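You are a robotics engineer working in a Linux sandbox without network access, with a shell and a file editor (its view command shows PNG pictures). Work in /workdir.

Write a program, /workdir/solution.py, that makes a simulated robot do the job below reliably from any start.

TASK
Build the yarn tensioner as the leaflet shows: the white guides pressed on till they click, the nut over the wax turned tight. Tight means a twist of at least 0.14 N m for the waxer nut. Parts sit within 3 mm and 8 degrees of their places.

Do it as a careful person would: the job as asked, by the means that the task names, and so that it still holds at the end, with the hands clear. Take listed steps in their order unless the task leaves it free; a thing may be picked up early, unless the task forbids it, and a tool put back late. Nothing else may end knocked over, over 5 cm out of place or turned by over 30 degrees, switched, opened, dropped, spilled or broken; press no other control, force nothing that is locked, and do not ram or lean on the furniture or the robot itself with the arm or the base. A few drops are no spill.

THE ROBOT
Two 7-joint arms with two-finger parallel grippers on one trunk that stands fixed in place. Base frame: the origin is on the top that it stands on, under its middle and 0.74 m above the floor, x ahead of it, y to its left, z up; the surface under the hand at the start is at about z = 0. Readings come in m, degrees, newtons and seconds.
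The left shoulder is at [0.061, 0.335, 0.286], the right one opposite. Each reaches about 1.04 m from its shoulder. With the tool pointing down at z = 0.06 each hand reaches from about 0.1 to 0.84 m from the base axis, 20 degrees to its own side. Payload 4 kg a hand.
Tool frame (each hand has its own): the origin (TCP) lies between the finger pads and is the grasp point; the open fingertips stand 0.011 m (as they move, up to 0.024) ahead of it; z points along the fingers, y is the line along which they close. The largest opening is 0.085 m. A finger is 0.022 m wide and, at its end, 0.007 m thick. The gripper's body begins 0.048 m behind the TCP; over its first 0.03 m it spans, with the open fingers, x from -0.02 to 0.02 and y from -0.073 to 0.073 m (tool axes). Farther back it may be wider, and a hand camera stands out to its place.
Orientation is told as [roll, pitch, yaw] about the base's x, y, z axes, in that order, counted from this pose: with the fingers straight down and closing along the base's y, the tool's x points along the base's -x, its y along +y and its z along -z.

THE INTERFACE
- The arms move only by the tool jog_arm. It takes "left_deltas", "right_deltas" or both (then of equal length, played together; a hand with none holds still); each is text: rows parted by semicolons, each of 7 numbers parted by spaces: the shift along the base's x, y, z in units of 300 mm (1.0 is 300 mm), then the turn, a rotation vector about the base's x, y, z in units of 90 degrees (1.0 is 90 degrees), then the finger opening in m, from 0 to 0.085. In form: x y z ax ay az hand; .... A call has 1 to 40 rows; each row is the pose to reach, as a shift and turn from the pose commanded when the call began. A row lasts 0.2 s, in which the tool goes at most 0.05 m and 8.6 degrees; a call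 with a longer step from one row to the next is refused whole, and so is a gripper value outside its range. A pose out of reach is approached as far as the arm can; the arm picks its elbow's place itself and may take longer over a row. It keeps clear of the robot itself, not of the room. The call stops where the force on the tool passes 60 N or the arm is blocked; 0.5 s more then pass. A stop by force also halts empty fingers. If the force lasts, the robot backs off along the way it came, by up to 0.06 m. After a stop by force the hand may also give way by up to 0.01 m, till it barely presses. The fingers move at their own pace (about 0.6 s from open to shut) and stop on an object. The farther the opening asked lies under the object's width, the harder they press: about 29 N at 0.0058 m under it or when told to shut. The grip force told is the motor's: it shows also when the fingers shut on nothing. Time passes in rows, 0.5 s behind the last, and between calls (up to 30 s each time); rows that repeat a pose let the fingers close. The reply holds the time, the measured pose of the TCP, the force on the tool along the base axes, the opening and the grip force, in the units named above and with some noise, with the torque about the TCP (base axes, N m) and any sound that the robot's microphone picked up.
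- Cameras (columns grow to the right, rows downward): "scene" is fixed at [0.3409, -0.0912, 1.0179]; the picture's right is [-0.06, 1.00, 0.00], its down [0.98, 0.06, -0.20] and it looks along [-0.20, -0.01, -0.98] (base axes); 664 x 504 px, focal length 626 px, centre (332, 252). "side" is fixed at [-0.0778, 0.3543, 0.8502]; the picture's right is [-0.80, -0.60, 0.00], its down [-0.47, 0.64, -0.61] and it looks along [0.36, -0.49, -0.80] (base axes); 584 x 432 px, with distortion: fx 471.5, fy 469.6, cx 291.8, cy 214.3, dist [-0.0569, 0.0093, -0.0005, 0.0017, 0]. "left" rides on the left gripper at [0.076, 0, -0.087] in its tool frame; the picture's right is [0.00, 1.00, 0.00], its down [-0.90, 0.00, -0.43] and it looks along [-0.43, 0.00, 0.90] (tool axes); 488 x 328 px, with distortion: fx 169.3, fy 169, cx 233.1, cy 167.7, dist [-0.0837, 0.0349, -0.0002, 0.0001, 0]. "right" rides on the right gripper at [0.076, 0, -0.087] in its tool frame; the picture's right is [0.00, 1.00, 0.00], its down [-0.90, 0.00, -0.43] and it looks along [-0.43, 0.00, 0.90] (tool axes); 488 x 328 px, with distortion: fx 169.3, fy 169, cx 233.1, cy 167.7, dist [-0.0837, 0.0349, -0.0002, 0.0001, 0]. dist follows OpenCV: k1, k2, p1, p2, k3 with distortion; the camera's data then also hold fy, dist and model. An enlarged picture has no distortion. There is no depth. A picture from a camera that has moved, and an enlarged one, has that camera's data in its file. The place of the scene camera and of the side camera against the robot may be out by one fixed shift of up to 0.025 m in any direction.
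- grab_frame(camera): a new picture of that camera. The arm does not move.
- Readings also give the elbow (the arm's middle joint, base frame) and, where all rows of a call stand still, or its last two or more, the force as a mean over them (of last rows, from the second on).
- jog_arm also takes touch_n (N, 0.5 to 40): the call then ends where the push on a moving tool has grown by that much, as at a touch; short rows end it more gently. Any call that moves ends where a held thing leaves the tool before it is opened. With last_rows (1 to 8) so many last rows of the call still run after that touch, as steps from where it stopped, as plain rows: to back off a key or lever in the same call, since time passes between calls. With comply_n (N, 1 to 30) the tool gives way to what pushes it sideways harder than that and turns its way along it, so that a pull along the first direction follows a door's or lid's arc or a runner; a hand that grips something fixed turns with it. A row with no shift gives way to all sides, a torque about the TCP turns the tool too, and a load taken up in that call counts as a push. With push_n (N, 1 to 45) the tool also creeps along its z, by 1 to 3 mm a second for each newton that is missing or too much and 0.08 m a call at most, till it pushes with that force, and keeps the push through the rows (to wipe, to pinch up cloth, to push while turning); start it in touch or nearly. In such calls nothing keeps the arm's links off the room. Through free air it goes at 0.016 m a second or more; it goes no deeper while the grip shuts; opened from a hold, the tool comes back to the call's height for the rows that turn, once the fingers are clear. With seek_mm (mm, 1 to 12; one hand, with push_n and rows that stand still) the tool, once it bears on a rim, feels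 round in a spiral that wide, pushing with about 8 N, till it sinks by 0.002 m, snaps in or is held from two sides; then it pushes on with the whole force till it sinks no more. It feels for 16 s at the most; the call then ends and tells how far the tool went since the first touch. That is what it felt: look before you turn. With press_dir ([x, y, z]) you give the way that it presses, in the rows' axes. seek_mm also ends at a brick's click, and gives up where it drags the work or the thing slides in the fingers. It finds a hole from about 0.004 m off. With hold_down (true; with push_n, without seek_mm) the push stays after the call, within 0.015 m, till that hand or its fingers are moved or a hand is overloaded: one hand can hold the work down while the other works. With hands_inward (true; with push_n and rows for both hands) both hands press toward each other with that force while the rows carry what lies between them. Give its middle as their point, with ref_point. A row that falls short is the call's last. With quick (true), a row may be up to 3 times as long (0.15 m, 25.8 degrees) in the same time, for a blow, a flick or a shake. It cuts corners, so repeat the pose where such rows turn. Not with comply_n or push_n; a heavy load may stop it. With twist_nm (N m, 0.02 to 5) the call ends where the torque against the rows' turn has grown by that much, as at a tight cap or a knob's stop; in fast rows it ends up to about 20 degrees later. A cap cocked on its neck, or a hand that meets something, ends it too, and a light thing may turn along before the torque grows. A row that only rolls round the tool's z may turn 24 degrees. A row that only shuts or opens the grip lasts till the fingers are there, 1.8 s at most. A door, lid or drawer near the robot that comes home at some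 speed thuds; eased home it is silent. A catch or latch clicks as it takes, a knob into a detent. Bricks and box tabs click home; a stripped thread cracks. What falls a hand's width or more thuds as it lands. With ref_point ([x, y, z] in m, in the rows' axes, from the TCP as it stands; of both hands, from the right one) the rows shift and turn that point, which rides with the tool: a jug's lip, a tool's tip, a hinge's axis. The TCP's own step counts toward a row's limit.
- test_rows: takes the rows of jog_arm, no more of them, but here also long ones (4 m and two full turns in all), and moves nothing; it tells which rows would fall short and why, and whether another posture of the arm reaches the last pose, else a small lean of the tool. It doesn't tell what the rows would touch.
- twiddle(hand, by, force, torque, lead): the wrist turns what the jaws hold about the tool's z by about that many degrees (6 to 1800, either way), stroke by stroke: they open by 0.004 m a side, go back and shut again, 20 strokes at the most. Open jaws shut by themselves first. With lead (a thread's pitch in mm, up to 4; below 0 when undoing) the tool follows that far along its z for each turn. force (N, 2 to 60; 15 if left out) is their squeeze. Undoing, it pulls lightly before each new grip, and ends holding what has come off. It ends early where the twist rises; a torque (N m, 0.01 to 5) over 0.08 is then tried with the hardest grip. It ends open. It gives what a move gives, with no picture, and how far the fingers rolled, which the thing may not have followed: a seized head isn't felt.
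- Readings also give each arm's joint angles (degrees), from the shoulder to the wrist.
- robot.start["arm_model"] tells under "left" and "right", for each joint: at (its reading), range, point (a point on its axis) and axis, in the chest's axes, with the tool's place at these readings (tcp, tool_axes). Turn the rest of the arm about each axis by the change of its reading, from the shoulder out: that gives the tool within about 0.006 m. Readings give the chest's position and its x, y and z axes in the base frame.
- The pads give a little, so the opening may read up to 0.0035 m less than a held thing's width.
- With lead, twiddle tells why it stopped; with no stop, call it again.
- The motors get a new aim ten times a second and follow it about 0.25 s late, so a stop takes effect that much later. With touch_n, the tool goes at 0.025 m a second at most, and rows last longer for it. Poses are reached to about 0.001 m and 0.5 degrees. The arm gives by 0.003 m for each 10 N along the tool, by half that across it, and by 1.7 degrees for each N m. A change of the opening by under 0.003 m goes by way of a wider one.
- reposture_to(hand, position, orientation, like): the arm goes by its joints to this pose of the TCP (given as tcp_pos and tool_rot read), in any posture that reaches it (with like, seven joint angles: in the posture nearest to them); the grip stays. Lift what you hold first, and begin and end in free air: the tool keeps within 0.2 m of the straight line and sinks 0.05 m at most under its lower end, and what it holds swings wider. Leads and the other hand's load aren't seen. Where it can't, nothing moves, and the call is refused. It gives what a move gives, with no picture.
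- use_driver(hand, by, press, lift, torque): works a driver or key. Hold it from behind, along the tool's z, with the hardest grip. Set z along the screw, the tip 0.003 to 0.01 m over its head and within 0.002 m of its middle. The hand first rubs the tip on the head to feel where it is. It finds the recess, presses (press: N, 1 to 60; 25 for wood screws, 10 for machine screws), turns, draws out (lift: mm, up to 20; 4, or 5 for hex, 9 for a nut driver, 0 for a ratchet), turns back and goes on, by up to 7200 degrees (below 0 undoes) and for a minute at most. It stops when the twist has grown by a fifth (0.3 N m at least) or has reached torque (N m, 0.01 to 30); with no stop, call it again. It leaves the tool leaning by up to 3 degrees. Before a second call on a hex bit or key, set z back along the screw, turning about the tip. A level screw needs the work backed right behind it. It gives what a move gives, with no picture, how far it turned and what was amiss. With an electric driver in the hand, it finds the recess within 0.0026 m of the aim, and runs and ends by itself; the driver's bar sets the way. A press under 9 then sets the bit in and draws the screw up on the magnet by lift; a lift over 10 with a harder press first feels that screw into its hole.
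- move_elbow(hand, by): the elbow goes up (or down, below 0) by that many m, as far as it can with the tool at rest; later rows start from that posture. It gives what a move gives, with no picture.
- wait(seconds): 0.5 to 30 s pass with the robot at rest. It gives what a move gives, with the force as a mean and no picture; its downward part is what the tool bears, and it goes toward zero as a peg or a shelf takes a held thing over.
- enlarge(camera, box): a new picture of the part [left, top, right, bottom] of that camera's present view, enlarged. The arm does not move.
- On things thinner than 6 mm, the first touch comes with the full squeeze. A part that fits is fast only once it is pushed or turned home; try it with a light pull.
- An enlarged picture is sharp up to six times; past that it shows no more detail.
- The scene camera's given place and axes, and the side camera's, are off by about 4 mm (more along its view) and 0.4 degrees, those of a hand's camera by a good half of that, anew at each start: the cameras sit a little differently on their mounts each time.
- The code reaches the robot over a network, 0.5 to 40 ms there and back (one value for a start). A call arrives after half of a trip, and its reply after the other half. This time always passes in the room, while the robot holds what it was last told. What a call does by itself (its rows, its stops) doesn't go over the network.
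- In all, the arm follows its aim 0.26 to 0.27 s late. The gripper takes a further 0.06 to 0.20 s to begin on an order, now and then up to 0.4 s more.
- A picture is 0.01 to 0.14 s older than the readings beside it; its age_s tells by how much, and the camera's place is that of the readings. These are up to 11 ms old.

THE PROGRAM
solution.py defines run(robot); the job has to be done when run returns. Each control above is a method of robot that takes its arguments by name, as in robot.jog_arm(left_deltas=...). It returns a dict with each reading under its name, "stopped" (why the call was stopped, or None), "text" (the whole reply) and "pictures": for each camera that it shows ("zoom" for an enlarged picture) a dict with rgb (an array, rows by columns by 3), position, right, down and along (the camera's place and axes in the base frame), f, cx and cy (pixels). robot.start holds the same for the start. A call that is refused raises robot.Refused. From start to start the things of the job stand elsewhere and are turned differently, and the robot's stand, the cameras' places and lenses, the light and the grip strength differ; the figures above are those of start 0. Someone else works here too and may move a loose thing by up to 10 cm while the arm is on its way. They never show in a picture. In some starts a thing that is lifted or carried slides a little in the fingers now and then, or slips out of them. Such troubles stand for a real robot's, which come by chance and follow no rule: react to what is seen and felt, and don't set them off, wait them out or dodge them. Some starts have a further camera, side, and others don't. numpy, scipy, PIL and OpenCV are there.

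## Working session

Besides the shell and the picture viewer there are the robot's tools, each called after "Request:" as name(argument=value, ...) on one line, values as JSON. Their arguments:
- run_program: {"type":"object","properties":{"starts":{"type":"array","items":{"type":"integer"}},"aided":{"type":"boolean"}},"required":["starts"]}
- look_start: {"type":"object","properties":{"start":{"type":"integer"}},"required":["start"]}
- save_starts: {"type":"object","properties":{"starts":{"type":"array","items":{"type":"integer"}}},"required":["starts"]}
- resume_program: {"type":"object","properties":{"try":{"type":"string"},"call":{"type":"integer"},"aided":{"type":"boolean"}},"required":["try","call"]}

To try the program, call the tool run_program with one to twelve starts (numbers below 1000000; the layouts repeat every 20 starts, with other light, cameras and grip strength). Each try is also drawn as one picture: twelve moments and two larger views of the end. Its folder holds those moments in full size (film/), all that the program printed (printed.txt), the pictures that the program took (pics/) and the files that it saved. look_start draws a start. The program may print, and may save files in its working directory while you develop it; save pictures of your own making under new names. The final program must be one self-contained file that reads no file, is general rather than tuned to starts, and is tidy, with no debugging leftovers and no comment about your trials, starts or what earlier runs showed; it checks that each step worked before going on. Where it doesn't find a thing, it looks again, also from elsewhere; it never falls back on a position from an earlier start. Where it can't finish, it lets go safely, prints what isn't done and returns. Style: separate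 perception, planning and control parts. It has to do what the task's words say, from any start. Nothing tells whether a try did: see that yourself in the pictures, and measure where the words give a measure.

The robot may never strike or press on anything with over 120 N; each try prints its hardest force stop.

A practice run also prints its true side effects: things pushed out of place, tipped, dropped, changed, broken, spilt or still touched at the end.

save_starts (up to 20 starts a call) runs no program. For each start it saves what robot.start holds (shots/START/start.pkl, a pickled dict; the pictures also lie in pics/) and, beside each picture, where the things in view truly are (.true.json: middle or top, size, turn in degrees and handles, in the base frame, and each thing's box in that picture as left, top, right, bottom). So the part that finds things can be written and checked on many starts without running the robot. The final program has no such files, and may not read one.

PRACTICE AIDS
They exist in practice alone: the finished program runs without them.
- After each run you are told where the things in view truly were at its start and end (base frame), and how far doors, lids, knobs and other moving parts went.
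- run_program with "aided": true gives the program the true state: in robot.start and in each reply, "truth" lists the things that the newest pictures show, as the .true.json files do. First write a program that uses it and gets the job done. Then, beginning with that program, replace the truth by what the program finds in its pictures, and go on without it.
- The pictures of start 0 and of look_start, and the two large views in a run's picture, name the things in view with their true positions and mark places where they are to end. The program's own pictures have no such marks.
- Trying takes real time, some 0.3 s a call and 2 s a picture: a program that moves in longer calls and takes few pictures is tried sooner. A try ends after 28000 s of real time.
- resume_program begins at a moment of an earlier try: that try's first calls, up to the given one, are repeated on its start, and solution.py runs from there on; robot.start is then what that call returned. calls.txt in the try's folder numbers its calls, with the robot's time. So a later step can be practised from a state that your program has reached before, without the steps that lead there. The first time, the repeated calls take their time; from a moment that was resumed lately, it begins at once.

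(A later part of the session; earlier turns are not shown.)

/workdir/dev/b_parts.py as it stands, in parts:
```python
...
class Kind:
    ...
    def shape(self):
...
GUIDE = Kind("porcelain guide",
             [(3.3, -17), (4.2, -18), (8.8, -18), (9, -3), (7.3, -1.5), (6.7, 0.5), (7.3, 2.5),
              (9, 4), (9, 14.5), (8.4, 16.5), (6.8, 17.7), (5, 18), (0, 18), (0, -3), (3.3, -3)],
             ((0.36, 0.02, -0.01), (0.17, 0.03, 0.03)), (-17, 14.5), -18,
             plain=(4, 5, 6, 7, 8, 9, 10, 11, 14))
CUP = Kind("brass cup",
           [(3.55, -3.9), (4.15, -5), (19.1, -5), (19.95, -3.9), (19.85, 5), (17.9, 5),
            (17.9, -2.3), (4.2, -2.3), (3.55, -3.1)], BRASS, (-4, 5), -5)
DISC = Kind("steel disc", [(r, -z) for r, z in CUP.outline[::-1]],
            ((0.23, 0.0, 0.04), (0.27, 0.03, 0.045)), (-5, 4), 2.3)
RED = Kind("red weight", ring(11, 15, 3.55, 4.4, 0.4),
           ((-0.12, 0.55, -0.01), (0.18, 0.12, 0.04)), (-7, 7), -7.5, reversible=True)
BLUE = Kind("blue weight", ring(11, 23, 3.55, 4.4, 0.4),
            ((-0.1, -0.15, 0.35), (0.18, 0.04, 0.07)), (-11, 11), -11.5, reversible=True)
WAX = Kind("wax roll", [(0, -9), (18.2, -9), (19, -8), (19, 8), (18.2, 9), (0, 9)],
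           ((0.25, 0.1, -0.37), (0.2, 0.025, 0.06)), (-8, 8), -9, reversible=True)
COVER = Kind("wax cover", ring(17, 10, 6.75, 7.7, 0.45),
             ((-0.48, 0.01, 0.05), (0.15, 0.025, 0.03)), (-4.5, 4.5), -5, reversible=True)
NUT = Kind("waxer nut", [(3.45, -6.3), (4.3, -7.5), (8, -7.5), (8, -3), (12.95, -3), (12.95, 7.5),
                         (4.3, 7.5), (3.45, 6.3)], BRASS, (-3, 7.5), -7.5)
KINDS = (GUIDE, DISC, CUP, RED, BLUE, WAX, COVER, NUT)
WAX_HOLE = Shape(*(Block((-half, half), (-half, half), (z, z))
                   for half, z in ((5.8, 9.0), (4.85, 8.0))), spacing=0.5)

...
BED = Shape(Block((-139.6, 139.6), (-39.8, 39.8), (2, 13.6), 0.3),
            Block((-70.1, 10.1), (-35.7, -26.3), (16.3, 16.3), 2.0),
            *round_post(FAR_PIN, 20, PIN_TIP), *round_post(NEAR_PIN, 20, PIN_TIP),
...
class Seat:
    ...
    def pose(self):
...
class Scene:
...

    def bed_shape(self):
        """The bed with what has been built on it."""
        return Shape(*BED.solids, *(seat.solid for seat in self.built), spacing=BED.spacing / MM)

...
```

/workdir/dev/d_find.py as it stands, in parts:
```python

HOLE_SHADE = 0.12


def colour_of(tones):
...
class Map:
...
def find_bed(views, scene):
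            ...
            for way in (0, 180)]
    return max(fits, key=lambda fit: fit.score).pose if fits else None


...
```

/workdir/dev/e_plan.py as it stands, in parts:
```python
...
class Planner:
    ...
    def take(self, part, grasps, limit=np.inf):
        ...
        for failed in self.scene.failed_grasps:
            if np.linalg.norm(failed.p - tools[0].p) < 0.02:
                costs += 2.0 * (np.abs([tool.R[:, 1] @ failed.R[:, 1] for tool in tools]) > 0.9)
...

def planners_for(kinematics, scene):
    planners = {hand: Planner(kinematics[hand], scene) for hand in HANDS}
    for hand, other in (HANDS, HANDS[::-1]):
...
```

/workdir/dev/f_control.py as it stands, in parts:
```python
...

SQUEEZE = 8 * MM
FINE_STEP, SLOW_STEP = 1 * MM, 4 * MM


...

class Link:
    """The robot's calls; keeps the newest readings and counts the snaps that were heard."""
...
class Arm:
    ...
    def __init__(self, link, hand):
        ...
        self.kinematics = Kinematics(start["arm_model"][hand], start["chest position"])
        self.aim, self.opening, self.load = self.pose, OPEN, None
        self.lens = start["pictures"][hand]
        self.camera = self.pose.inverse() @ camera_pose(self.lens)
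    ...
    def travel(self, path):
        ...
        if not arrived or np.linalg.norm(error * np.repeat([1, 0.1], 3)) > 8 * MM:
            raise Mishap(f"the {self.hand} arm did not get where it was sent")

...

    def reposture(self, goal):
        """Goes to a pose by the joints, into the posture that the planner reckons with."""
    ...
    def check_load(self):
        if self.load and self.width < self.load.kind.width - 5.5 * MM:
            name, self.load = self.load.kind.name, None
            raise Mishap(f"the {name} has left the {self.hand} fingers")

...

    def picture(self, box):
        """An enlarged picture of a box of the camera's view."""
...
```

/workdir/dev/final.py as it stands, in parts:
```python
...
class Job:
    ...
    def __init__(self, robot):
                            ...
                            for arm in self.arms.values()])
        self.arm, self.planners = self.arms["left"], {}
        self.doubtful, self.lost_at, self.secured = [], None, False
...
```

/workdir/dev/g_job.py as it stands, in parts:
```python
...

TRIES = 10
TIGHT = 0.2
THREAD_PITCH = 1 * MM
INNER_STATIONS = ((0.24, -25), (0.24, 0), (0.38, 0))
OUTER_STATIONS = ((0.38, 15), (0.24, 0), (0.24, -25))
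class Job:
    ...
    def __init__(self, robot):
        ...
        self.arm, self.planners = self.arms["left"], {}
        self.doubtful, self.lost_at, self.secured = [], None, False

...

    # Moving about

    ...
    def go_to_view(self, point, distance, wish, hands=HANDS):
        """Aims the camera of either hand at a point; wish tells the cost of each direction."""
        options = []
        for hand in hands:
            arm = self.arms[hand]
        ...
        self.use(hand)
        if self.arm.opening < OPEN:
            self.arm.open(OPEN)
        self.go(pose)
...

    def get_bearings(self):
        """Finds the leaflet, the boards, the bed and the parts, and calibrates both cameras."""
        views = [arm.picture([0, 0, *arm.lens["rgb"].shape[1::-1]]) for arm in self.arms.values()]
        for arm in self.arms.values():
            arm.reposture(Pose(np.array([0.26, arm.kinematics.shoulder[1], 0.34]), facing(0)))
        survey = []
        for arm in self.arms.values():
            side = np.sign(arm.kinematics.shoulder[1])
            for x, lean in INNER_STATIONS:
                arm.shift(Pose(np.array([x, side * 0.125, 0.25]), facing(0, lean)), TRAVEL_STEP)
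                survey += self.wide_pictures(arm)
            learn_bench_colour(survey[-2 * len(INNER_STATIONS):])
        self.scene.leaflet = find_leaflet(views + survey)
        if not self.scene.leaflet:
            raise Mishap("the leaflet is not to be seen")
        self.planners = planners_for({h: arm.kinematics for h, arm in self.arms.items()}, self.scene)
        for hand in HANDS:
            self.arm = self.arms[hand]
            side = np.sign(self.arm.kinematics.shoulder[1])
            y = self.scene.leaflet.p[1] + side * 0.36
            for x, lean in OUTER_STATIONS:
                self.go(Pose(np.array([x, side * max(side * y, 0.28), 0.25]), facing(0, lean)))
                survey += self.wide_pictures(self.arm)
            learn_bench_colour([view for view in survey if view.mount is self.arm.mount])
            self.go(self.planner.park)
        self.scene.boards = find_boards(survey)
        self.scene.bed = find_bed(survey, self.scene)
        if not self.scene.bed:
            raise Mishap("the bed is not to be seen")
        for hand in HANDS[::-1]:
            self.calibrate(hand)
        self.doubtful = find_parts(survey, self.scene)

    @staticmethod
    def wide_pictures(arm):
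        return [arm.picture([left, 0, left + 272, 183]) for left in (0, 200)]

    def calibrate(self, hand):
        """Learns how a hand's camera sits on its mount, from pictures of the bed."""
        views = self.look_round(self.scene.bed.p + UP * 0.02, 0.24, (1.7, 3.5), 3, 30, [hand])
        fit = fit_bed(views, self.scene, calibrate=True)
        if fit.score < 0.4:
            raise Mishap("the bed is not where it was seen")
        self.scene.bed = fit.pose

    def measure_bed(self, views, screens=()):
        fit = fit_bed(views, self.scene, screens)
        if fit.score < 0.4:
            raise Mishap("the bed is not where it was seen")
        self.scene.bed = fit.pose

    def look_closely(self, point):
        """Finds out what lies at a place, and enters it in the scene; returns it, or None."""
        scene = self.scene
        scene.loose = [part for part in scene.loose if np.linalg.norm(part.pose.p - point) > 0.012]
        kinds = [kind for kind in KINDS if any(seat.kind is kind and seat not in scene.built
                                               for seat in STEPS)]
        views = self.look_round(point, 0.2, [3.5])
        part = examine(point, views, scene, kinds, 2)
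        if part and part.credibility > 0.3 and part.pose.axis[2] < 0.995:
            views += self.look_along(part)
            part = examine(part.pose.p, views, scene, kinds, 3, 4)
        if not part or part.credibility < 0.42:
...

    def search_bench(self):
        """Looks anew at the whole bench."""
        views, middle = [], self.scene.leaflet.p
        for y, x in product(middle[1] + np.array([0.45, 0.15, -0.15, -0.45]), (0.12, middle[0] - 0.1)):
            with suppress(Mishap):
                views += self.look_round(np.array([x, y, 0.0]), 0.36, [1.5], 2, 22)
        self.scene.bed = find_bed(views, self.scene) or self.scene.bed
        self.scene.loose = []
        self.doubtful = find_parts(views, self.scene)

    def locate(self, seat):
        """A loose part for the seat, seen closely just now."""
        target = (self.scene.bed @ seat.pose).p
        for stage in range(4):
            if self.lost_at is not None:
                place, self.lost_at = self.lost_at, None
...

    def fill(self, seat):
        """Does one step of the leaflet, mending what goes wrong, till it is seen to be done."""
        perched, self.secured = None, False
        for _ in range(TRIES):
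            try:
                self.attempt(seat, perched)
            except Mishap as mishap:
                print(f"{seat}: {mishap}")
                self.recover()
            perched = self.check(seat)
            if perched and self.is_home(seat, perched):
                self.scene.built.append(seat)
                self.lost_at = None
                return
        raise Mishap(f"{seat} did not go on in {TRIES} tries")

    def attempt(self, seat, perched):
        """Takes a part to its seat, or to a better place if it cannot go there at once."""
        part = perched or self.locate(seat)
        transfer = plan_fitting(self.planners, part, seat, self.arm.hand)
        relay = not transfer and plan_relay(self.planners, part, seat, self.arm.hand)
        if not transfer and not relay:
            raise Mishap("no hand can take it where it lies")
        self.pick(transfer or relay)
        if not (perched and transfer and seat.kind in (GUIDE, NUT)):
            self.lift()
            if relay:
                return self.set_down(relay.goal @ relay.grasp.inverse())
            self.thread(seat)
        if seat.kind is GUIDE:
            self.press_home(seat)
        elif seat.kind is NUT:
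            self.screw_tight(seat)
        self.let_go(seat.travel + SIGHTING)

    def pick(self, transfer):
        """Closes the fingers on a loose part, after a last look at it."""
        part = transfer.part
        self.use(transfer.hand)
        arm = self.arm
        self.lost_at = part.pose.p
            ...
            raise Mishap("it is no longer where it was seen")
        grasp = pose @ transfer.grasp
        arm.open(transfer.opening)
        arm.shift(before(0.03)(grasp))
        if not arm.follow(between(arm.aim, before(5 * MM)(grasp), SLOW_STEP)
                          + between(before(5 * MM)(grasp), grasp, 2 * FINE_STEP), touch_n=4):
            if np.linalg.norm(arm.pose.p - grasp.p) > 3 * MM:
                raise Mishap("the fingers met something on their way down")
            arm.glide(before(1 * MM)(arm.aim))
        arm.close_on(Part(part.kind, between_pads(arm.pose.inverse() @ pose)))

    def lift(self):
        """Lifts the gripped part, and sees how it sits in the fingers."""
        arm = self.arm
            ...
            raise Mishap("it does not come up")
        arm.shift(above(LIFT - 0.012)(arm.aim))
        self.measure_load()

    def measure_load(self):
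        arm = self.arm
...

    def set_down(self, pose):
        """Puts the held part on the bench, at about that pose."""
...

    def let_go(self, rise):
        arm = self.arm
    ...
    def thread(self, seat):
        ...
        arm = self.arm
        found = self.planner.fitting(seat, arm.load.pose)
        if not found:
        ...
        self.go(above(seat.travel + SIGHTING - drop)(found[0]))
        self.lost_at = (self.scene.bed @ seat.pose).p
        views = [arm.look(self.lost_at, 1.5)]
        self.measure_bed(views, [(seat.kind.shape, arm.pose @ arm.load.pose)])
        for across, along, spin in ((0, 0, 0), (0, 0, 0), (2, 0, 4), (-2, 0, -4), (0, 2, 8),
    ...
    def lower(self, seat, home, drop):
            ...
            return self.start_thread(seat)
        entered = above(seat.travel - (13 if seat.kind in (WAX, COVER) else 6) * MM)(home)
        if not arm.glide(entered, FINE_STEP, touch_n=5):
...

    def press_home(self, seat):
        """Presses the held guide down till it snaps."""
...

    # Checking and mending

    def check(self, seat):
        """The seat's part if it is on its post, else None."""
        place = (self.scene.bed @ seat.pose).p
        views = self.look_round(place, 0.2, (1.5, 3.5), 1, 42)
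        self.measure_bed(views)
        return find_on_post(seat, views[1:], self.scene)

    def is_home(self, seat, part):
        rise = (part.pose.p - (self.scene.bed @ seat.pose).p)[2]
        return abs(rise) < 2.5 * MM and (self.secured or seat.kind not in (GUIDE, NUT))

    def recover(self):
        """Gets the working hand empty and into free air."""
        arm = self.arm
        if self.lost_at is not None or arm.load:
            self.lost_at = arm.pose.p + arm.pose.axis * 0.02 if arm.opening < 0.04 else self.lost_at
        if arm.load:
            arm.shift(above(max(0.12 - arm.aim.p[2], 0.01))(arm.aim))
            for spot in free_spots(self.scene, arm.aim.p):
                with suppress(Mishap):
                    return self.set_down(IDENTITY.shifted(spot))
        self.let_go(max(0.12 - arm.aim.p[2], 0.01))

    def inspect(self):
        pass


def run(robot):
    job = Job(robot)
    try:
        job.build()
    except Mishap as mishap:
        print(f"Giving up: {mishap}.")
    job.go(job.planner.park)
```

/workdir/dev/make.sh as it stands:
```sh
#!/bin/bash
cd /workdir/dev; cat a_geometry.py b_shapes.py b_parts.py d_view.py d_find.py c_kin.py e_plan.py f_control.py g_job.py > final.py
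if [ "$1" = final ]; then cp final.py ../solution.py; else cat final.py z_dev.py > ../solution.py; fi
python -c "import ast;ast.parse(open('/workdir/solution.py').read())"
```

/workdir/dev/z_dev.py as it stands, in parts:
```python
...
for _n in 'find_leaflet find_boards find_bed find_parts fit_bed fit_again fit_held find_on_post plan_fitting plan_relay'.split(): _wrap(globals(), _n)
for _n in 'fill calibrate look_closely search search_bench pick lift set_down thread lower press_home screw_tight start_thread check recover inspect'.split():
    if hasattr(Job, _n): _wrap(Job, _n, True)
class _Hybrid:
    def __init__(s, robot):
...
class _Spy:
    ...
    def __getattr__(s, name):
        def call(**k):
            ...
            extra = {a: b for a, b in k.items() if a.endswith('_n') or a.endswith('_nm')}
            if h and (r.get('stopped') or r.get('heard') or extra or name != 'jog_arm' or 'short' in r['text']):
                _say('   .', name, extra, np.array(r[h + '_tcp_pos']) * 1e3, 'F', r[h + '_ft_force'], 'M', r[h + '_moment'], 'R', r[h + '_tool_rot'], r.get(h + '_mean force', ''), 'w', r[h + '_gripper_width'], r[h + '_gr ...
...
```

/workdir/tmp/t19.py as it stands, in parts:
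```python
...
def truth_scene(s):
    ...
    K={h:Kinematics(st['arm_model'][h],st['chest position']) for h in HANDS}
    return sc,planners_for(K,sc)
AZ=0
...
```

```bash
cd /workdir/dev; cat ../tmp/o1.txt; python - <<'E'
s=open('g_job.py').read()
def sub(a,b):
    global s
    assert s.count(a)==1,a; s=s.replace(a,b)
def between(a,b,new):
    global s
    i=s.index(a); j=s.index(b,i) if b else len(s); s=s[:i]+new+s[j:]
between('TRIES = 10','INNER_STATIONS','''TRIES = 12
SLACK = 2 * MM
SNUG, TIGHT = 0.07, 0.19  # N m
THREAD_PITCH = 1 * MM
''')
between('        self.doubtful, self.lost_at, self.secured','    # Moving about','''        self.doubtful, self.lost_at = [], None
        self.visited, self.secured = set(), set()

    def build(self):
        self.get_bearings()
        for seat in STEPS:
            self.fill(seat)
        for seat in self.inspect():
            self.scene.built.remove(seat)
            self.fill(seat)

    def withdraw(self):
        """Takes the working hand, empty, out of the way."""
        for _ in range(3):
            try:
                if self.arm.load:
                    raise Mishap("a part is still held")
                return self.planners and self.go(self.planner.park)
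            except Mishap:
                self.recover()

''')
sub('''        options = []
        for hand in hands:''','''        options = []
        for hand in [self.arm.hand] if self.arm.load else hands:''')
sub('''        if self.arm.opening < OPEN:
''','''        if self.arm.opening < OPEN and not self.arm.load:
''')
between('    def get_bearings','    @staticmethod','''    def get_bearings(self):
        """Finds the leaflet, the boards, the bed and the parts, and calibrates both cameras."""
        survey = self.survey_middle()
        self.planners = planners_for({hand: arm.kinematics for hand, arm in self.arms.items()},
                                     self.scene)
        for self.arm in self.arms.values():
            survey += self.survey_side()
            learn_bench_colour([view for view in survey if view.mount is self.arm.mount])
            self.go(self.planner.park)
        self.scene.boards = find_boards(survey)
        self.scene.bed = find_bed(survey, self.scene)
        if not self.scene.bed:
            self.search_bench()
        for hand in HANDS[::-1]:
            self.calibrate(hand)
        self.doubtful = find_parts(survey, self.scene)

    def survey_middle(self):
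        """Pictures of the middle of the bench, taken till they show the leaflet."""
        first = [arm.picture([0, 0, *arm.lens["rgb"].shape[1::-1]]) for arm in self.arms.values()]
        for arm in self.arms.values():
            arm.reposture(Pose(np.array([0.26, arm.kinematics.shoulder[1], 0.34]), facing(0)))
        views = []
        for y, height in ((0.125, 0.25), (0.2, 0.3), (0.14, 0.33)):
            for arm in self.arms.values():
                side = np.sign(arm.kinematics.shoulder[1])
                for x, lean in INNER_STATIONS:
                    arm.shift(Pose(np.array([x, side * y, height]), facing(0, lean)), TRAVEL_STEP)
                    views += self.wide_pictures(arm)
                learn_bench_colour([view for view in views if view.mount is arm.mount])
            self.scene.leaflet = find_leaflet(first + views)
            if self.scene.leaflet:
                return views
        raise Mishap("the leaflet is not to be seen")

    def survey_side(self):
        """Pictures of the working hand's side of the bench."""
        views, side = [], np.sign(self.arm.kinematics.shoulder[1])
        y = side * max(side * self.scene.leaflet.p[1] + 0.36, 0.28)
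        for x, lean in OUTER_STATIONS:
            with suppress(Mishap):
                self.go(Pose(np.array([x, y, 0.25]), facing(0, lean)))
                views += self.wide_pictures(self.arm)
        return views

''')
between('    def calibrate','    def look_closely','''    def calibrate(self, hand):
        """Learns how a hand's camera sits on its mount, from pictures of the bed."""
        mount = self.arms[hand].mount
        for _ in range(3):
            known = mount.error, mount.information
            with suppress(Mishap):
                views = self.look_round(self.scene.bed.p + UP * 0.02, 0.24, (1.7, 3.5), 3, 30, [hand])
                return self.measure_bed(views, calibrate=True)
            mount.error, mount.information = known

    def measure_bed(self, views, screens=(), calibrate=False):
        """Takes the bed's pose from pictures; if they do not show it there, looks for it."""
        fit = fit_bed(views, self.scene, screens, calibrate)
        if fit.score > BED_SEEN:
            self.scene.bed = fit.pose
            return
        self.arm.rise_to(0.2)
        found = find_bed(self.look_round(self.scene.bed.p, 0.36, [1.5], 3, 22), self.scene)
        if found:
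            self.scene.bed = found
        else:
            self.search_bench()
        raise Mishap("the bed was not where it had been seen")

''')
between('    def search_bench','    def locate','''    def search_bench(self):
        """Looks anew at the whole bench."""
        views, scene = [], self.scene
        for y, x in product(scene.leaflet.p[1] + np.array([0.45, 0.15, -0.15, -0.45]),
                            (0.15, scene.leaflet.p[0] - 0.07)):
            with suppress(Mishap):
                views += self.look_round(np.array([x, y, 0.0]), 0.36, [1.5], 2, 22)
        scene.boards = max(find_boards(views), scene.boards, key=len)
        scene.bed = find_bed(views, scene) or scene.bed
        if not scene.bed:
            raise Mishap("the bed is not to be seen")
        scene.loose = []
        self.doubtful = find_parts(views, scene)

''')
between('    def fill','    def pick','''    def fill(self, seat):
        """Does one step of the leaflet, mending what goes wrong, till it is seen to be done."""
        for _ in range(TRIES):
            try:
                perched = self.check(seat) if seat in self.visited else None
                if perched and self.is_home(seat, perched):
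                    self.scene.built.append(seat)
                    self.lost_at = None
                    return
                self.attempt(seat, perched)
            except Mishap as mishap:
                print(f"Trouble with {seat}: {mishap}.")
                self.recover()
        raise Mishap(f"{seat} did not go on in {TRIES} tries")

    def attempt(self, seat, perched):
        """Takes a part to its seat, or to a better place if it cannot go there at once.

        perched is the part if it is on its post already, but not yet home."""
        part, snaps = perched or self.locate(seat), self.link.snaps
        transfer = plan_fitting(self.planners, part, seat, self.arm.hand)
        if not transfer:
            return self.relay(part, seat)
        if perched and seat.kind in FASTENED:
            part.pose = Pose(part.pose.p, (transfer.goal @ transfer.grasp.inverse()).R)
            self.pick(transfer)
        else:
            self.pick(transfer)
            self.lift()
            self.thread(seat)
        if seat.kind is GUIDE:
            self.press_home(seat, snaps)
        elif seat.kind is NUT:
            self.screw_tight(seat)
        self.let_go(seat.travel + SIGHTING)

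    def relay(self, part, seat):
        """Puts a part on a free spot from which it can be taken to its seat."""
        transfer = plan_relay(self.planners, part, seat, self.arm.hand)
        if not transfer:
            raise Mishap("no hand can take it where it lies")
        self.pick(transfer)
        self.lift()
        self.set_down([transfer.goal @ transfer.grasp.inverse()])

''')
between('        grasp = pose @ transfer.grasp','    def lift','''        grasp = pose @ transfer.grasp
        self.scene.failed_grasps.append(grasp)
        arm.open(transfer.opening)
        arm.shift(before(0.03)(grasp))
        if not arm.follow(between(arm.aim, before(5 * MM)(grasp), SLOW_STEP)
                          + between(before(5 * MM)(grasp), grasp, 2 * FINE_STEP), touch_n=4):
            if np.linalg.norm(arm.pose.p - grasp.p) > 3 * MM:
                raise Mishap("the fingers met something on their way down")
            arm.glide(before(1 * MM)(arm.aim))
        arm.close_on(Part(part.kind, between_pads(arm.pose.inverse() @ pose)))

''')
sub('''        arm.shift(above(LIFT - 0.012)(arm.aim))
        self.measure_load()
''','''        arm.shift(above(LIFT - 0.012)(arm.aim))
        self.measure_load()
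        self.scene.failed_grasps.pop()
''')
between('    def set_down','    def let_go','''    def set_down(self, rests):
        """Puts the held part on the bench, at the first of these poses that the hand can."""
        arm = self.arm
        options = (self.planner.setting_down(arm.load.kind, arm.load.pose, rest, SLACK / 2)
                   for rest in rests)
        goal, _ = next(filter(None, options), (None, None))
        if not goal:
            raise Mishap("it cannot be set down as it is held")
        self.go(above(HOVER)(goal))
        arm.shift(above(0.015)(goal))
        arm.glide(above(-5 * MM)(goal), FINE_STEP, touch_n=2.5)
        self.scene.loose.append(Part(arm.load.kind, arm.pose @ arm.load.pose))
        self.let_go(HOVER)
        self.lost_at = None

''')
sub('self.planner.fitting(seat, arm.load.pose)','self.planner.fitting(seat, arm.load.pose, SLACK)')
sub('''        self.lost_at = (self.scene.bed @ seat.pose).p
        views = [arm.look(self.lost_at, 1.5)]''','''        self.lost_at = (self.scene.bed @ seat.pose).p
        self.visited.add(seat)
        views = [arm.look(self.lost_at, 1.5)]''')
between('        if seat.kind is NUT:\n            arm.glide','        entered =','''        if seat.kind is NUT:
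            return self.start_nut(seat, home)
''')
between('    def press_home','    # Checking and mending','''    def press_home(self, seat, snaps):
        """Presses the held guide down till it snaps; snaps is how many were heard before."""
        arm, home = self.arm, self.seated(seat)
        for force in (9, 14, 20):
            if self.link.snaps == snaps:
                arm.glide(above(-7 * MM)(home), FINE_STEP, touch_n=force)
                arm.ease()
        if self.link.snaps == snaps and not arm.is_held_down():
            raise Mishap("it does not snap on")
        self.secured.add(seat)

    def start_nut(self, seat, home):
        """Sets the held nut on its stud and turns it; tells whether the thread has caught."""
        arm = self.arm
        if arm.glide(above(seat.travel - 4 * MM)(home), FINE_STEP, touch_n=3):
            return False
        start = arm.aim
        self.turn_nut(self.nut_axis(), self.stroke(seat), twist_nm=SNUG)
        if not arm.is_held_down():
            return False
        self.regrip_nut(start)
        return True

    def screw_tight(self, seat):
        """Runs the held nut down stroke by stroke, then tightens it by measure."""
        arm, start, stroke = self.arm, self.arm.aim, self.stroke(seat)
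        for _ in range(int((seat.travel / THREAD_PITCH + 2) * 360 / stroke)):
            snug = not self.turn_nut(self.nut_axis(), stroke, twist_nm=SNUG)
            self.regrip_nut(start)
            if snug:
                for _ in range(min(stroke, 45) * 2 // 3):
                    self.turn_nut(self.nut_axis(), 1.5)
                    if arm.twist(self.nut_axis()) > TIGHT:
                        return self.secured.add(seat)
                self.regrip_nut(start)
        raise Mishap("it does not get tight")

    def nut_axis(self):
        return (self.arm.aim @ self.arm.load.pose).p

    def stroke(self, seat):
        """How many degrees the held nut can be turned before the fingers take a new hold."""
        height = (self.scene.bed @ seat.pose).p[2] - self.nut_axis()[2]
        degrees = self.planner.free_turn(seat, above(height)(self.arm.aim))
        if degrees < 30:
            raise Mishap("the hand has no room to turn it")
        return degrees

    def turn_nut(self, axis, degrees, **guards):
        """Turns the held nut clockwise, following its thread; False if that was stopped."""
        angles = np.linspace(0, degrees, int(np.ceil(degrees / 4)) + 1)[1:]
        return self.arm.follow([about(axis, angle, THREAD_PITCH * angle / 360) @ self.arm.aim
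                                for angle in angles], **guards)

    def regrip_nut(self, start):
        """Lets the nut go, turns the hand back to the way it faced at start, and grips again."""
        arm, nut, axis = self.arm, self.arm.load, self.nut_axis()
        degrees = turn_size(start.R, arm.aim.R)
        arm.open(nut.kind.width + LET_GO_PLAY)
        angles = np.linspace(0, degrees, int(degrees / ROW_TURN) + 2)[1:]
        if not arm.follow([about(axis, -angle) @ arm.aim for angle in angles], touch_n=6):
            raise Mishap("the fingers met something as they turned back")
        arm.close_on(nut)

''')
between('    def check(self','def run','''    def check(self, seat):
        """The seat's part if it is on its post, else None."""
        place = (self.scene.bed @ seat.pose).p
        for slant in (42, 30):
            views = self.look_round(place, 0.2, (1.5, 3.5), 1, slant)
            self.measure_bed(views)
            part = find_on_post(seat, views[1:], self.scene)
            if part:
                return part
        self.visited.discard(seat)
        self.secured.discard(seat)
        return None

    def is_home(self, seat, part):
        rise = (part.pose.p - (self.scene.bed @ seat.pose).p)[2]
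        return abs(rise) < 2.5 * MM and (seat in self.secured or seat.kind not in FASTENED)

    def inspect(self):
        """The posts' topmost seats that a last look at the whole bed does not show filled."""
        seats = list({seat.x: seat for seat in STEPS}.values())
        with suppress(Mishap):
            views = self.look_round(self.scene.bed.p + UP * 0.03, 0.27, [1.7], 2, 35)
            self.measure_bed(views)
            found = {seat: find_on_post(seat, views, self.scene) for seat in seats}
            return [seat for seat, part in found.items() if not (part and self.is_home(seat, part))]
        return seats

    def recover(self):
        """Gets the working hand empty and into free air, in a posture that the planner knows."""
        arm = self.arm
        with suppress(Mishap):
            if arm.load and not arm.is_held_down():
                self.put_aside()
        if arm.load or arm.opening < arm.width or arm.dropped_at is not None:
            self.lost_at = arm.pose.p if arm.dropped_at is None else arm.dropped_at
            arm.dropped_at = None
        with suppress(Mishap):
            arm.open(min(max(arm.width, arm.opening) + LET_GO_PLAY, OPEN))
            arm.rise_to(0.13)
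        with suppress(Mishap):
            if self.planners and not arm.posture_error()[1] < 70:
                arm.rise_to(0.35)
                arm.reposture(self.planner.park)

    def put_aside(self):
        """Sets the held part on a free spot, or failing that on what is under it."""
        arm = self.arm
        arm.rise_to(0.13)
        try:
            self.set_down(resting_places(self.scene, arm.load.kind, arm.aim.p))
        except Mishap:
            if arm.load:
                arm.glide(above(-arm.aim.p[2])(arm.aim), SLOW_STEP, touch_n=2.5)


''')
between('def run',None,'''def run(robot):
    job = Job(robot)
    try:
        job.build()
    except Mishap as mishap:
        print(f"Giving up: {mishap}.")
    job.withdraw()
    for seat in STEPS:
        if seat not in job.scene.built:
            print(f"Not done: {seat}.")
''')
open('g_job.py','w').write(s)

s=open('f_control.py').read()
sub('''        self.aim, self.opening, self.load = self.pose, OPEN, None
''','''        self.aim, self.opening, self.load, self.dropped_at = self.pose, OPEN, None, None
''')
sub('''            name, self.load = self.load.kind.name, None
''','''            name, self.load, self.dropped_at = self.load.kind.name, None, self.pose.p
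''')
sub('''    def reposture(self, goal):''','''    def rise_to(self, height):
        """Goes straight up to a height, if it is lower, or as far as the arm reaches."""
        if self.aim.p[2] < height:
            with suppress(Astray):
                self.shift(above(height - self.aim.p[2])(self.aim))

    def reposture(self, goal):''')
sub('''raise Mishap(f"the {self.hand} arm did not get where it was sent")''','''raise Astray(f"the {self.hand} arm did not get where it was sent")''')
sub('''class Link:''','''class Astray(Mishap):
    """An arm did not get where it was sent."""


class Link:''')
sub('''    def picture(self, box):''','''    def ease(self):
        """Backs off upward till the tool no longer presses."""
        self.glide(above(max(self.bearing(), 0) * GIVE)(self.aim))

    def is_held_down(self):
        """Whether what the fingers hold withstands a light pull."""
        start = self.aim
        free = self.glide(above(5 * MM)(start), FINE_STEP / 2, touch_n=2.5)
        if not free:
            self.glide(start, FINE_STEP)
        return not free

    def twist(self, axis):
        """The clockwise torque that the tool exerts about an upright axis, as a mean at rest."""
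        torques = []
        for _ in range(9):
            self.link.call("wait", seconds=0.5)
            torques.append(self.reading("moment")
                           + np.cross(self.pose.p - axis, self.reading("mean force")))
        return np.mean(torques, axis=0)[2]

    def picture(self, box):''')
sub('SQUEEZE = 8 * MM\n','SQUEEZE = 8 * MM\nGIVE = 0.3 * MM  # for each newton along the tool\n')
open('f_control.py','w').write(s)

s=open('b_parts.py').read()
sub('KINDS = (GUIDE, DISC, CUP, RED, BLUE, WAX, COVER, NUT)\n','KINDS = (GUIDE, DISC, CUP, RED, BLUE, WAX, COVER, NUT)\nFASTENED = (GUIDE, NUT)\n')
open('b_parts.py','w').write(s)
s=open('d_find.py').read()
sub('HOLE_SHADE = 0.12\n','HOLE_SHADE = 0.12\nBED_SEEN = 0.42\n')
sub('''    return max(fits, key=lambda fit: fit.score).pose if fits else None
''','''    best = max(fits, key=lambda fit: fit.score, default=None)
    return best.pose if best and best.score > BED_SEEN else None
''')
open('d_find.py','w').write(s)
E
grep -n "def find_on_post" -A16 d_find.py
```

```text
  lying 0 guide [ 0.26 -0.24  0.01] [-0.01  1.    0.  ] -179.0 0.51 [array([-0.12, -0.01,  0.01]), array([0.48, 0.05, 0.01])]
0 38 RELAYguide:r 4.5 p60 18s | disc:r 3.8 p12
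  lying 9 guide [ 0.47 -0.33  0.01] [0.96 0.27 0.  ] -75.0 0.66 [array([0.6 , 0.27, 0.01]), array([0.05, 0.15, 0.01])]
9 40 RELAYguide:r 4.6 p75 15s | nut:l 3.4 p12 10s
366:def find_on_post(seat, views, scene):
367-    """The seat's part if it sits on its post at any height, else None."""
368-    screens, found = [(scene.bed_shape(), scene.bed)], []
369-    for rise in np.arange(0, seat.travel + 2 * MM, 4 * MM):
370-        fit = fit_edges(seat.kind.shape, (scene.bed @ seat.pose).shifted(UP * rise), views,
371-                        leeway((0.5, 0.5, 2.5), (1.5, 1.5, 0.5)), (1.2, 0.6, 0.35), screens)
372-        part = Part(seat.kind, fit.pose)
373-        part.credibility = fit.score * (0.6 + 0.4 * colour_match(part, views)) * (
374-            1.0 if rise else 1.1)
375-        found.append(part)
376-    best = max(found, key=lambda part: part.credibility)
377-    return best if best.credibility > 0.4 else None
```

```bash
cd /workdir/dev; cat > ed.py <<'E'
class F:
    def __init__(s,f): s.f='/workdir/dev/'+f; s.s=open(s.f).read()
    def sub(s,a,b):
        assert s.s.count(a)==1,(s.s.count(a),a); s.s=s.s.replace(a,b); s.save(); return s
    def between(s,a,b,new):
        assert s.s.count(a)==1,(s.s.count(a),a)
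        i=s.s.index(a); j=s.s.index(b,i) if b else len(s.s); s.s=s.s[:i]+new+s.s[j:]; s.save(); return s
    def save(s): open(s.f,'w').write(s.s)
E
python - <<'E'
from ed import F
g=F('g_job.py')
g.between('    def withdraw','    # Moving about','''    def withdraw(self):
        """Takes the working hand out of the way."""
        for _ in range(3):
            try:
                return self.go(self.planner.park)
            except Mishap:
                self.recover()

''')
g.sub('self.arm, self.planners = self.arms["left"], {}','self.arm, self.planners = self.arms["left"], planners_for(self.arms, self.scene)')
g.between('        self.planners = planners_for({hand','            survey += self.survey_side','''        self.planners = planners_for(self.arms, self.scene)
        for hand in HANDS:
            self.arm = self.arms[hand]
''')
g.sub('''            if self.link.snaps == snaps:
                arm.glide(above(-7 * MM)(home), FINE_STEP, touch_n=force)
                arm.ease()
''','''            arm.glide(above(-7 * MM)(home), FINE_STEP, touch_n=force)
            arm.ease()
            if self.link.snaps > snaps:
                break
''')
g.between('            snug = not self.turn_nut','    def nut_axis','''            snug = not self.turn_nut(stroke, twist_nm=SNUG)
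            self.regrip_nut(start)
            if snug and self.tighten(stroke):
                return self.secured.add(seat)
            if snug:
                self.regrip_nut(start)
        raise Mishap("it does not get tight")

    def tighten(self, room):
        """Turns the snug nut on in small steps; tells whether the twist measures tight."""
        for turned in np.arange(TIGHTENING_STEP, min(room, 45), TIGHTENING_STEP):
            self.turn_nut(TIGHTENING_STEP)
            twist = self.arm.twist(self.nut_axis())
            if twist > TIGHT + TWIST_MARGIN or turned > 8 and twist < SNUG / 2:
                break
        return twist > TIGHT + TWIST_MARGIN / 2

''')
g.sub('SNUG, TIGHT = 0.07, 0.19  # N m\n','SNUG, TIGHT, TWIST_MARGIN = 0.07, 0.14, 0.05  # N m\nTIGHTENING_STEP = 1.5\n')
g.sub('self.turn_nut(self.nut_axis(), self.stroke(seat), twist_nm=SNUG)','self.turn_nut(self.stroke(seat), twist_nm=SNUG)')
g.sub('def turn_nut(self, axis, degrees, **guards)','def turn_nut(self, degrees, **guards)')
g.sub('''        angles = np.linspace(0, degrees, int(np.ceil(degrees / 4)) + 1)[1:]
''','''        axis, angles = self.nut_axis(), np.linspace(0, degrees, int(np.ceil(degrees / 4)) + 1)[1:]
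''')
g.sub('if arm.load or arm.opening < arm.width or arm.dropped_at is not None:','if arm.load or arm.dropped_at is not None:')
g.sub('if self.planners and not arm.posture_error()[1] < 70:','if not arm.posture_error()[1] < 70:')
e=F('e_plan.py')
e.sub('''def planners_for(kinematics, scene):
    planners = {hand: Planner(kinematics[hand], scene) for hand in HANDS}''','''def planners_for(arms, scene):
    planners = {hand: Planner(arms[hand].kinematics, scene) for hand in HANDS}''')
e.sub('np.linalg.norm(failed.p - tools[0].p) < 0.02','np.linalg.norm(failed.p - pose.p) < 0.035')
F('f_control.py').sub('FINE_STEP / 2, touch_n=2.5','FINE_STEP / 2, touch_n=1.8')
b=F('b_parts.py')
b.sub('''    def bed_shape(self):
        """The bed with what has been built on it."""
        return Shape(*BED.solids, *(seat.solid for seat in self.built), spacing=BED.spacing / MM)''','''    def bed_shape(self, but=None):
        """The bed with what has been built on it."""
        return Shape(*BED.solids, *(seat.solid for seat in self.built if seat is not but),
                     spacing=BED.spacing / MM)''')
F('d_find.py').sub('screens, found = [(scene.bed_shape(), scene.bed)], []','screens, found = [(scene.bed_shape(but=seat), scene.bed)], []')
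z=F('z_dev.py')
z.sub("press_home screw_tight start_thread check recover inspect'","press_home screw_tight start_nut check recover inspect relay put_aside stroke'")
z.sub("class _Hybrid:","for _n in 'twist is_held_down'.split(): _wrap(Arm, _n)\nclass _Hybrid:")
z.sub("extra or name != 'jog_arm' or","extra or name == 'reposture_to' or")
E
sed -i 's/    return sc,planners_for(K,sc)/    import types; return sc,planners_for({h:types.SimpleNamespace(kinematics=K[h]) for h in HANDS},sc)/' ../tmp/t19.py
./make.sh; cd ..; python -m pyflakes dev/final.py 2>&1 | head; cat > tmp/t23.py <<'E'
import sys; sys.path.insert(0,'dev')
from lab import *
import re
d=sys.argv[1]; st,L=pickle.load(open(f'runs/{d}/calls.pkl','rb')); txt=open(f'runs/{d}/log.txt').read()
def pose(r,h): return Pose(np.array(r[h+'_tcp_pos']),Rotation.from_euler('xyz',r[h+'_tool_rot'],degrees=True).as_matrix()@TOOL_DOWN)
M={h:Mount() for h in HANDS}; rd=dict(st); V={}
for h,m in zip(('right','left'),re.findall(r'mount \[(.*?)\]',txt)): M[h].error=np.array(m.split(),float)/1e3
for i,(n,k,r) in enumerate(L):
    rd.update(r)
    if n=='enlarge':
        h=k['camera']; p=dict(r['pictures']['zoom']); p['rgb']=cv2.imdecode(p['rgb'],1); V[i+1]=View(p,M[h],pose(rd,h),rd[h+'_gripper_width'])
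sc=Scene([]); rng=np.random.default_rng(0)
for h in HANDS: learn_bench_colour([v for i,v in V.items() if i<44 and v.mount is M[h]])
S=[v for i,v in V.items() if 4<i<44]
print([round(fit_edges(BED,P@spun(w),best_views(S,P.p,4),flat(8,.5,3),(4,2,1)).score,2) for P in Map(S,.016).rectangles(BED_PLATE,BED_COLOUR,3) for w in (0,180)])
for line in txt.split('\n'):
    if '= check' in line and 'None' not in line: sc.built.append(STEPS[len(sc.built)])
    m=re.search(r'#(\d+) .*= fit_bed fit<\[(.*?)\].* x(\S+)>s(\S+) e(\S+)',line)
    if not m or int(m[1])<70 or rng.random()<.5: continue
    i=int(m[1]); B=Pose(np.array(m[2].split(),float)/1e3,turn(UP,float(m[3]))); vs=[V[j] for j in (i-1,i) if j in V]; out=[]
    for dx,dy,a in((0,0,0),(8,5,2),(65,0,0),(-59,0,0),(30,0,0),(0,30,0),(40,60,10),(-20,-20,0)):
        sc.bed=B@Pose(np.array([dx,dy,0])*MM,turn(UP,a)); f=fit_bed(vs,sc); out.append(f'{f.score:.2f}/{np.linalg.norm(f.pose.p-B.p)*1e3:.0f}')
    print(i,len(vs),m[4],m[5],*out,flush=True)
E
export OMP_NUM_THREADS=1; (python tmp/t23.py 009_start4 > tmp/o1.txt 2>&1 &); python tmp/t23.py 009_start5; sleep 5; cat tmp/o1.txt
```

```text
python3.13: No module named pyflakes
[np.float64(0.39), np.float64(0.67), np.float64(0.18), np.float64(0.1), np.float64(0.17), np.float64(0.16)]
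82 1 0.72 0.43 0.72/0 0.72/0 0.51/59 0.37/65 0.30/26 0.09/24 0.09/76 0.23/28
115 2 0.68 1.30 0.63/0 0.63/0 0.28/66 0.24/58 0.15/31 0.08/30 0.13/85 0.08/33
127 2 0.57 0.91 0.57/0 0.57/0 0.22/66 0.22/59 0.17/37 0.06/31 0.11/86 0.10/29
142 1 0.63 0.94 0.62/0 0.62/0 0.32/65 0.24/65 0.24/25 0.09/29 0.10/81 0.15/28
145 2 0.66 2.10 0.63/0 0.63/0 0.31/65 0.22/59 0.28/22 0.09/31 0.11/80 0.13/27
154 2 0.61 1.61 0.61/0 0.61/0 0.27/65 0.23/59 0.23/31 0.15/14 0.07/88 0.24/19
169 1 0.68 0.56 0.55/0 0.55/0 0.28/65 0.25/59 0.29/21 0.09/26 0.12/82 0.14/27
172 2 0.66 1.25 0.55/0 0.55/0 0.21/58 0.20/59 0.24/37 0.09/19 0.10/78 0.19/22
198 1 0.70 0.81 0.69/0 0.69/0 0.41/65 0.36/65 0.25/24 0.10/21 0.13/82 0.16/29
210 2 0.68 1.31 0.68/0 0.68/0 0.45/65 0.35/65 0.26/27 0.09/24 0.12/70 0.18/26
232 2 0.63 1.33 0.50/0 0.50/0 0.29/65 0.23/60 0.26/37 0.10/24 0.10/86 0.21/21
241 2 0.65 1.62 0.65/0 0.64/0 0.44/66 0.31/64 0.27/18 0.10/20 0.09/69 0.16/27
288 2 0.65 2.51 0.63/0 0.63/0 0.29/65 0.31/65 0.17/23 0.10/25 0.11/82 0.12/24
297 2 0.61 1.74 0.61/0 0.61/0 0.28/65 0.30/65 0.17/31 0.10/23 0.07/76 0.12/31
320 1 0.65 0.58 0.61/0 0.61/0 0.26/66 0.34/61 0.20/28 0.10/30 0.08/75 0.16/24
332 2 0.56 1.37 0.56/0 0.56/0 0.29/65 0.26/59 0.18/29 0.07/32 0.05/81 0.17/23
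351 1 0.69 0.36 0.55/0 0.55/0 0.27/64 0.29/58 0.22/25 0.13/21 0.08/72 0.20/21
354 2 0.62 0.88 0.48/0 0.48/0 0.26/63 0.25/60 0.19/24 0.09/31 0.06/72 0.15/18
363 2 0.62 1.53 0.62/0 0.62/0 0.31/63 0.38/63 0.18/25 0.08/31 0.05/82 0.14/33
379 2 0.65 1.53 0.65/0 0.65/0 0.29/65 0.32/65 0.14/27 0.10/38 0.08/76 0.10/22
[np.float64(0.39), np.float64(0.67), np.float64(0.18), np.float64(0.17), np.float64(0.24), np.float64(0.23)]
83 1 0.68 0.41 0.67/0 0.68/0 0.43/59 0.33/61 0.30/24 0.12/21 0.06/68 0.25/30
116 2 0.60 0.50 0.53/1 0.53/1 0.22/60 0.48/59 0.26/29 0.29/28 0.12/79 0.21/26
128 2 0.56 1.01 0.56/0 0.56/0 0.24/70 0.29/63 0.24/21 0.09/39 0.08/88 0.13/19
145 1 0.63 0.69 0.61/0 0.61/0 0.29/65 0.26/65 0.27/29 0.07/29 0.11/81 0.14/28
148 2 0.65 1.36 0.59/0 0.59/0 0.30/65 0.26/65 0.32/15 0.07/28 0.09/83 0.20/25
157 2 0.61 1.38 0.61/0 0.61/0 0.34/65 0.27/58 0.28/28 0.10/24 0.08/82 0.16/30
173 1 0.59 0.69 0.51/0 0.51/0 0.23/65 0.22/63 0.18/38 0.11/22 0.08/71 0.09/28
176 2 0.59 1.43 0.48/0 0.48/0 0.21/59 0.23/58 0.14/32 0.12/27 0.08/67 0.10/17
201 1 0.65 0.77 0.63/0 0.63/0 0.35/66 0.31/65 0.23/24 0.10/18 0.11/73 0.16/27
213 2 0.61 1.45 0.61/0 0.61/0 0.39/66 0.27/65 0.23/27 0.07/24 0.09/80 0.18/23
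232 2 0.61 1.98 0.58/0 0.58/0 0.27/65 0.26/60 0.21/24 0.10/33 0.11/77 0.14/28
241 2 0.62 1.70 0.62/0 0.62/0 0.35/65 0.27/64 0.20/24 0.09/33 0.08/82 0.14/23
315 1 0.61 1.00 0.61/0 0.61/0 0.31/65 0.31/65 0.17/33 0.08/35 0.07/73 0.16/16
318 2 0.60 2.44 0.56/0 0.56/0 0.26/65 0.36/65 0.11/32 0.08/35 0.10/69 0.13/29
327 2 0.54 1.74 0.54/0 0.54/0 0.30/65 0.26/62 0.12/30 0.08/31 0.07/77 0.12/19
348 2 0.47 0.93 0.32/0 0.32/0 0.15/62 0.18/57 0.14/29 0.12/31 0.06/71 0.10/20
357 2 0.55 1.57 0.55/0 0.55/0 0.33/65 0.23/65 0.24/21 0.11/26 0.05/65 0.16/19
373 1 0.58 0.75 0.57/0 0.57/0 0.27/64 0.28/62 0.19/23 0.12/23 0.09/71 0.15/35
376 2 0.60 1.59 0.55/0 0.55/0 0.29/65 0.29/63 0.21/21 0.14/23 0.08/79 0.15/34
385 2 0.57 1.58 0.57/0 0.57/0 0.29/65 0.27/63 0.17/22 0.09/22 0.06/59 0.11/30
```

```bash
cd /workdir/dev; python - <<'E'
from ed import F
F('d_find.py').sub('BED_SEEN = 0.42\n','').sub('best.score > BED_SEEN','best.score > 0.42')
F('g_job.py').sub('fit.score > BED_SEEN','fit.score > 0.35')
E
./make.sh; cd ..; cat > tmp/lint.py <<'E'
import ast,builtins,sys
src=open('/workdir/dev/final.py').read(); t=ast.parse(src)
defined=set(dir(builtins)); used={}; attrs=set(); defs=[]
for n in ast.walk(t):
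    if isinstance(n,(ast.FunctionDef,ast.ClassDef)): defined.add(n.name); defs.append(n.name)
    elif isinstance(n,ast.arg): defined.add(n.arg)
    elif isinstance(n,ast.alias): defined.add((n.asname or n.name).split('.')[0]); defs.append((n.asname or n.name))
    elif isinstance(n,ast.ExceptHandler) and n.name: defined.add(n.name)
    elif isinstance(n,ast.Name):
        if isinstance(n.ctx,ast.Load): used[n.id]=n.lineno
        else: defined.add(n.id); defs.append(n.id)
    elif isinstance(n,ast.Attribute): attrs.add(n.attr)
print('undefined',{k:v for k,v in used.items() if k not in defined})
print('unused',sorted({d for d in defs if d not in used and d not in attrs and not d.startswith('_')}))
print('long',[i+1 for i,l in enumerate(src.split('\n')) if len(l)>100])
E
python tmp/lint.py; OMP_NUM_THREADS=1 timeout 500 python dev/replay.py runs/009_start5 100; cut -c1-200 tmp/replay.txt | tail -32
```

```text
undefined {}
unused ['extent', 'run']
long [1138, 1549, 1823, 2024, 2044]
built 0 real 71 cpu 74
diverged at 89: jog_arm vs wait
  98.0 #67     loose 
              steel disc<[429.7 310.1  14.7] z[-0.  0.  1.] x0.0>c0.77 
              red weight<[210.2  79.4   5.9] z[-0.  0.  1.] x0.0>c0.75 
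              wax cover<[ 566.2 -356.7    5.7] z[-0.  0.  1.] x0.0>c0.73 
              waxer nut<[ 340.1 -270.4   17. ] z[-0.  0.  1.] x-0.0>c0.72 
              porcelain guide<[ 468.9 -148.7   19.2] z[0.04 0.04 1.  ] x-0.2>c0.71 
              brass cup<[177.  171.8   5.2] z[-0.  0.  1.] x0.0>c0.69 
              brass cup<[351.1 387.   13.8] z[ 0. -0.  1.] x0.0>c0.69 
              steel disc<[326.8  96.5   7.7] z[-0.  0.  1.] x0.0>c0.68 
              wax roll<[ 232.2 -247.5   15.5] z[-0.36  0.02  0.93] x89.6>c0.66 
              blue weight<[411.5 106.   13.9] z[-0. -0.  1.] x-0.0>c0.64 
              porcelain guide<[ 430.7 -177.1   19.1] z[-0. -0.  1.] x-0.0>c0.53 
   doubt ['[ 283.  -392.6   24.1]', '[ 493.9 -230.7   15.9]', '[474.4 368.6  29.6]', '[524.2 171.7  19.3]']
  98.0 #67   > fill  the porcelain guide on the pin by the outer post
  98.0 #67    > look_closely  [ 430.7 -177.1   19.1]
 133.9 #71    = look_closely porcelain guide<[ 429.4 -177.7   18.3] z[ 0. -0.  1.] x0.0>c0.67 (3s)
 133.9 #71    = plan_fitting T(left p0 g<[ 0.   0.  16.9] z[ 0.  0. -1.] x-15.0> o34 goal<[214.5 -19.5  55.3] z[ 0. -0. -1.] x-14.4> c0.7) 
 133.9 #71    > pick  T(left p0 g<[ 0.   0.  16.9] z[ 0.  0. -1.] x-15.0> o34 goal<[214.5 -19.5  55.3] z[ 0. -0. -1.] x-14.4> c0.7)
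 139.4 #73     = fit_again <[ 429.6 -177.8   18.7] z[0. 0. 1.] x0.0> 
 142.2 #76        . jog_arm {'touch_n': 4} [ 429.9 -178.1   35.1] F [-0.5, 0.5, 0.6] M [-0.04, 0.03, 0.01] R [0.2, -0.2, 164.9]  w 0.0335 0.0   
 145.8 #77    > lift 
 145.8 #78        . jog_arm {'touch_n': 8} [ 429.6 -177.3   47.9] F [-0.5, 0.3, -0.1] M [-0.02, 0.02, -0.01] R [0.2, -0.2, 164.9]  w 0.0175 16.3   
 148.5 #80     = fit_held porcelain guide<[ 0.1  0.7 16.5] z[ 0. -0. -1.] x-15.1>c0.68 
 148.5 #80    > thread  the porcelain guide on the pin by the outer post
 151.8 #82     = fit_bed fit<[331.8 -49.8   0.1] z[0. 0. 1.] x-14.4>s0.72 e0.43 
 153.5 #84     = fit_held porcelain guide<[ 0.1  1.4 16.7] z[ 0. -0. -1.] x-15.1>c0.63 
 153.5 #85     = fit_bed fit<[331.8 -49.9  -0.2] z[0. 0. 1.] x-14.4>s0.72 e0.82 
 153.5 #85     > lower  the porcelain guide on the pin by the outer post <[215.2 -18.4  54.7] z[ 0.  0. -1.] x-29.5> 0.0000
 155.2 #87         . jog_arm {'touch_n': 5} [215.1 -18.5  63.8] F [0.9, 0.2, -0.8] M [0.02, 0.01, 0.0] R [-0.1, -0.1, 150.6]  w 0.0175 16.5   
 157.7 #87     = lower True 
 157.7 #87    > press_home  the porcelain guide on the pin by the outer post 0
 157.7 #88        . jog_arm {'touch_n': 9} [215.5 -18.5  55.4] F [0.2, 0.1, -0.1] M [0.05, -0.02, 0.02] R [-0.1, -0.1, 150.7]  w 0.0175 16.4 stopped in row 11 (left hand): the force on the tool change
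```

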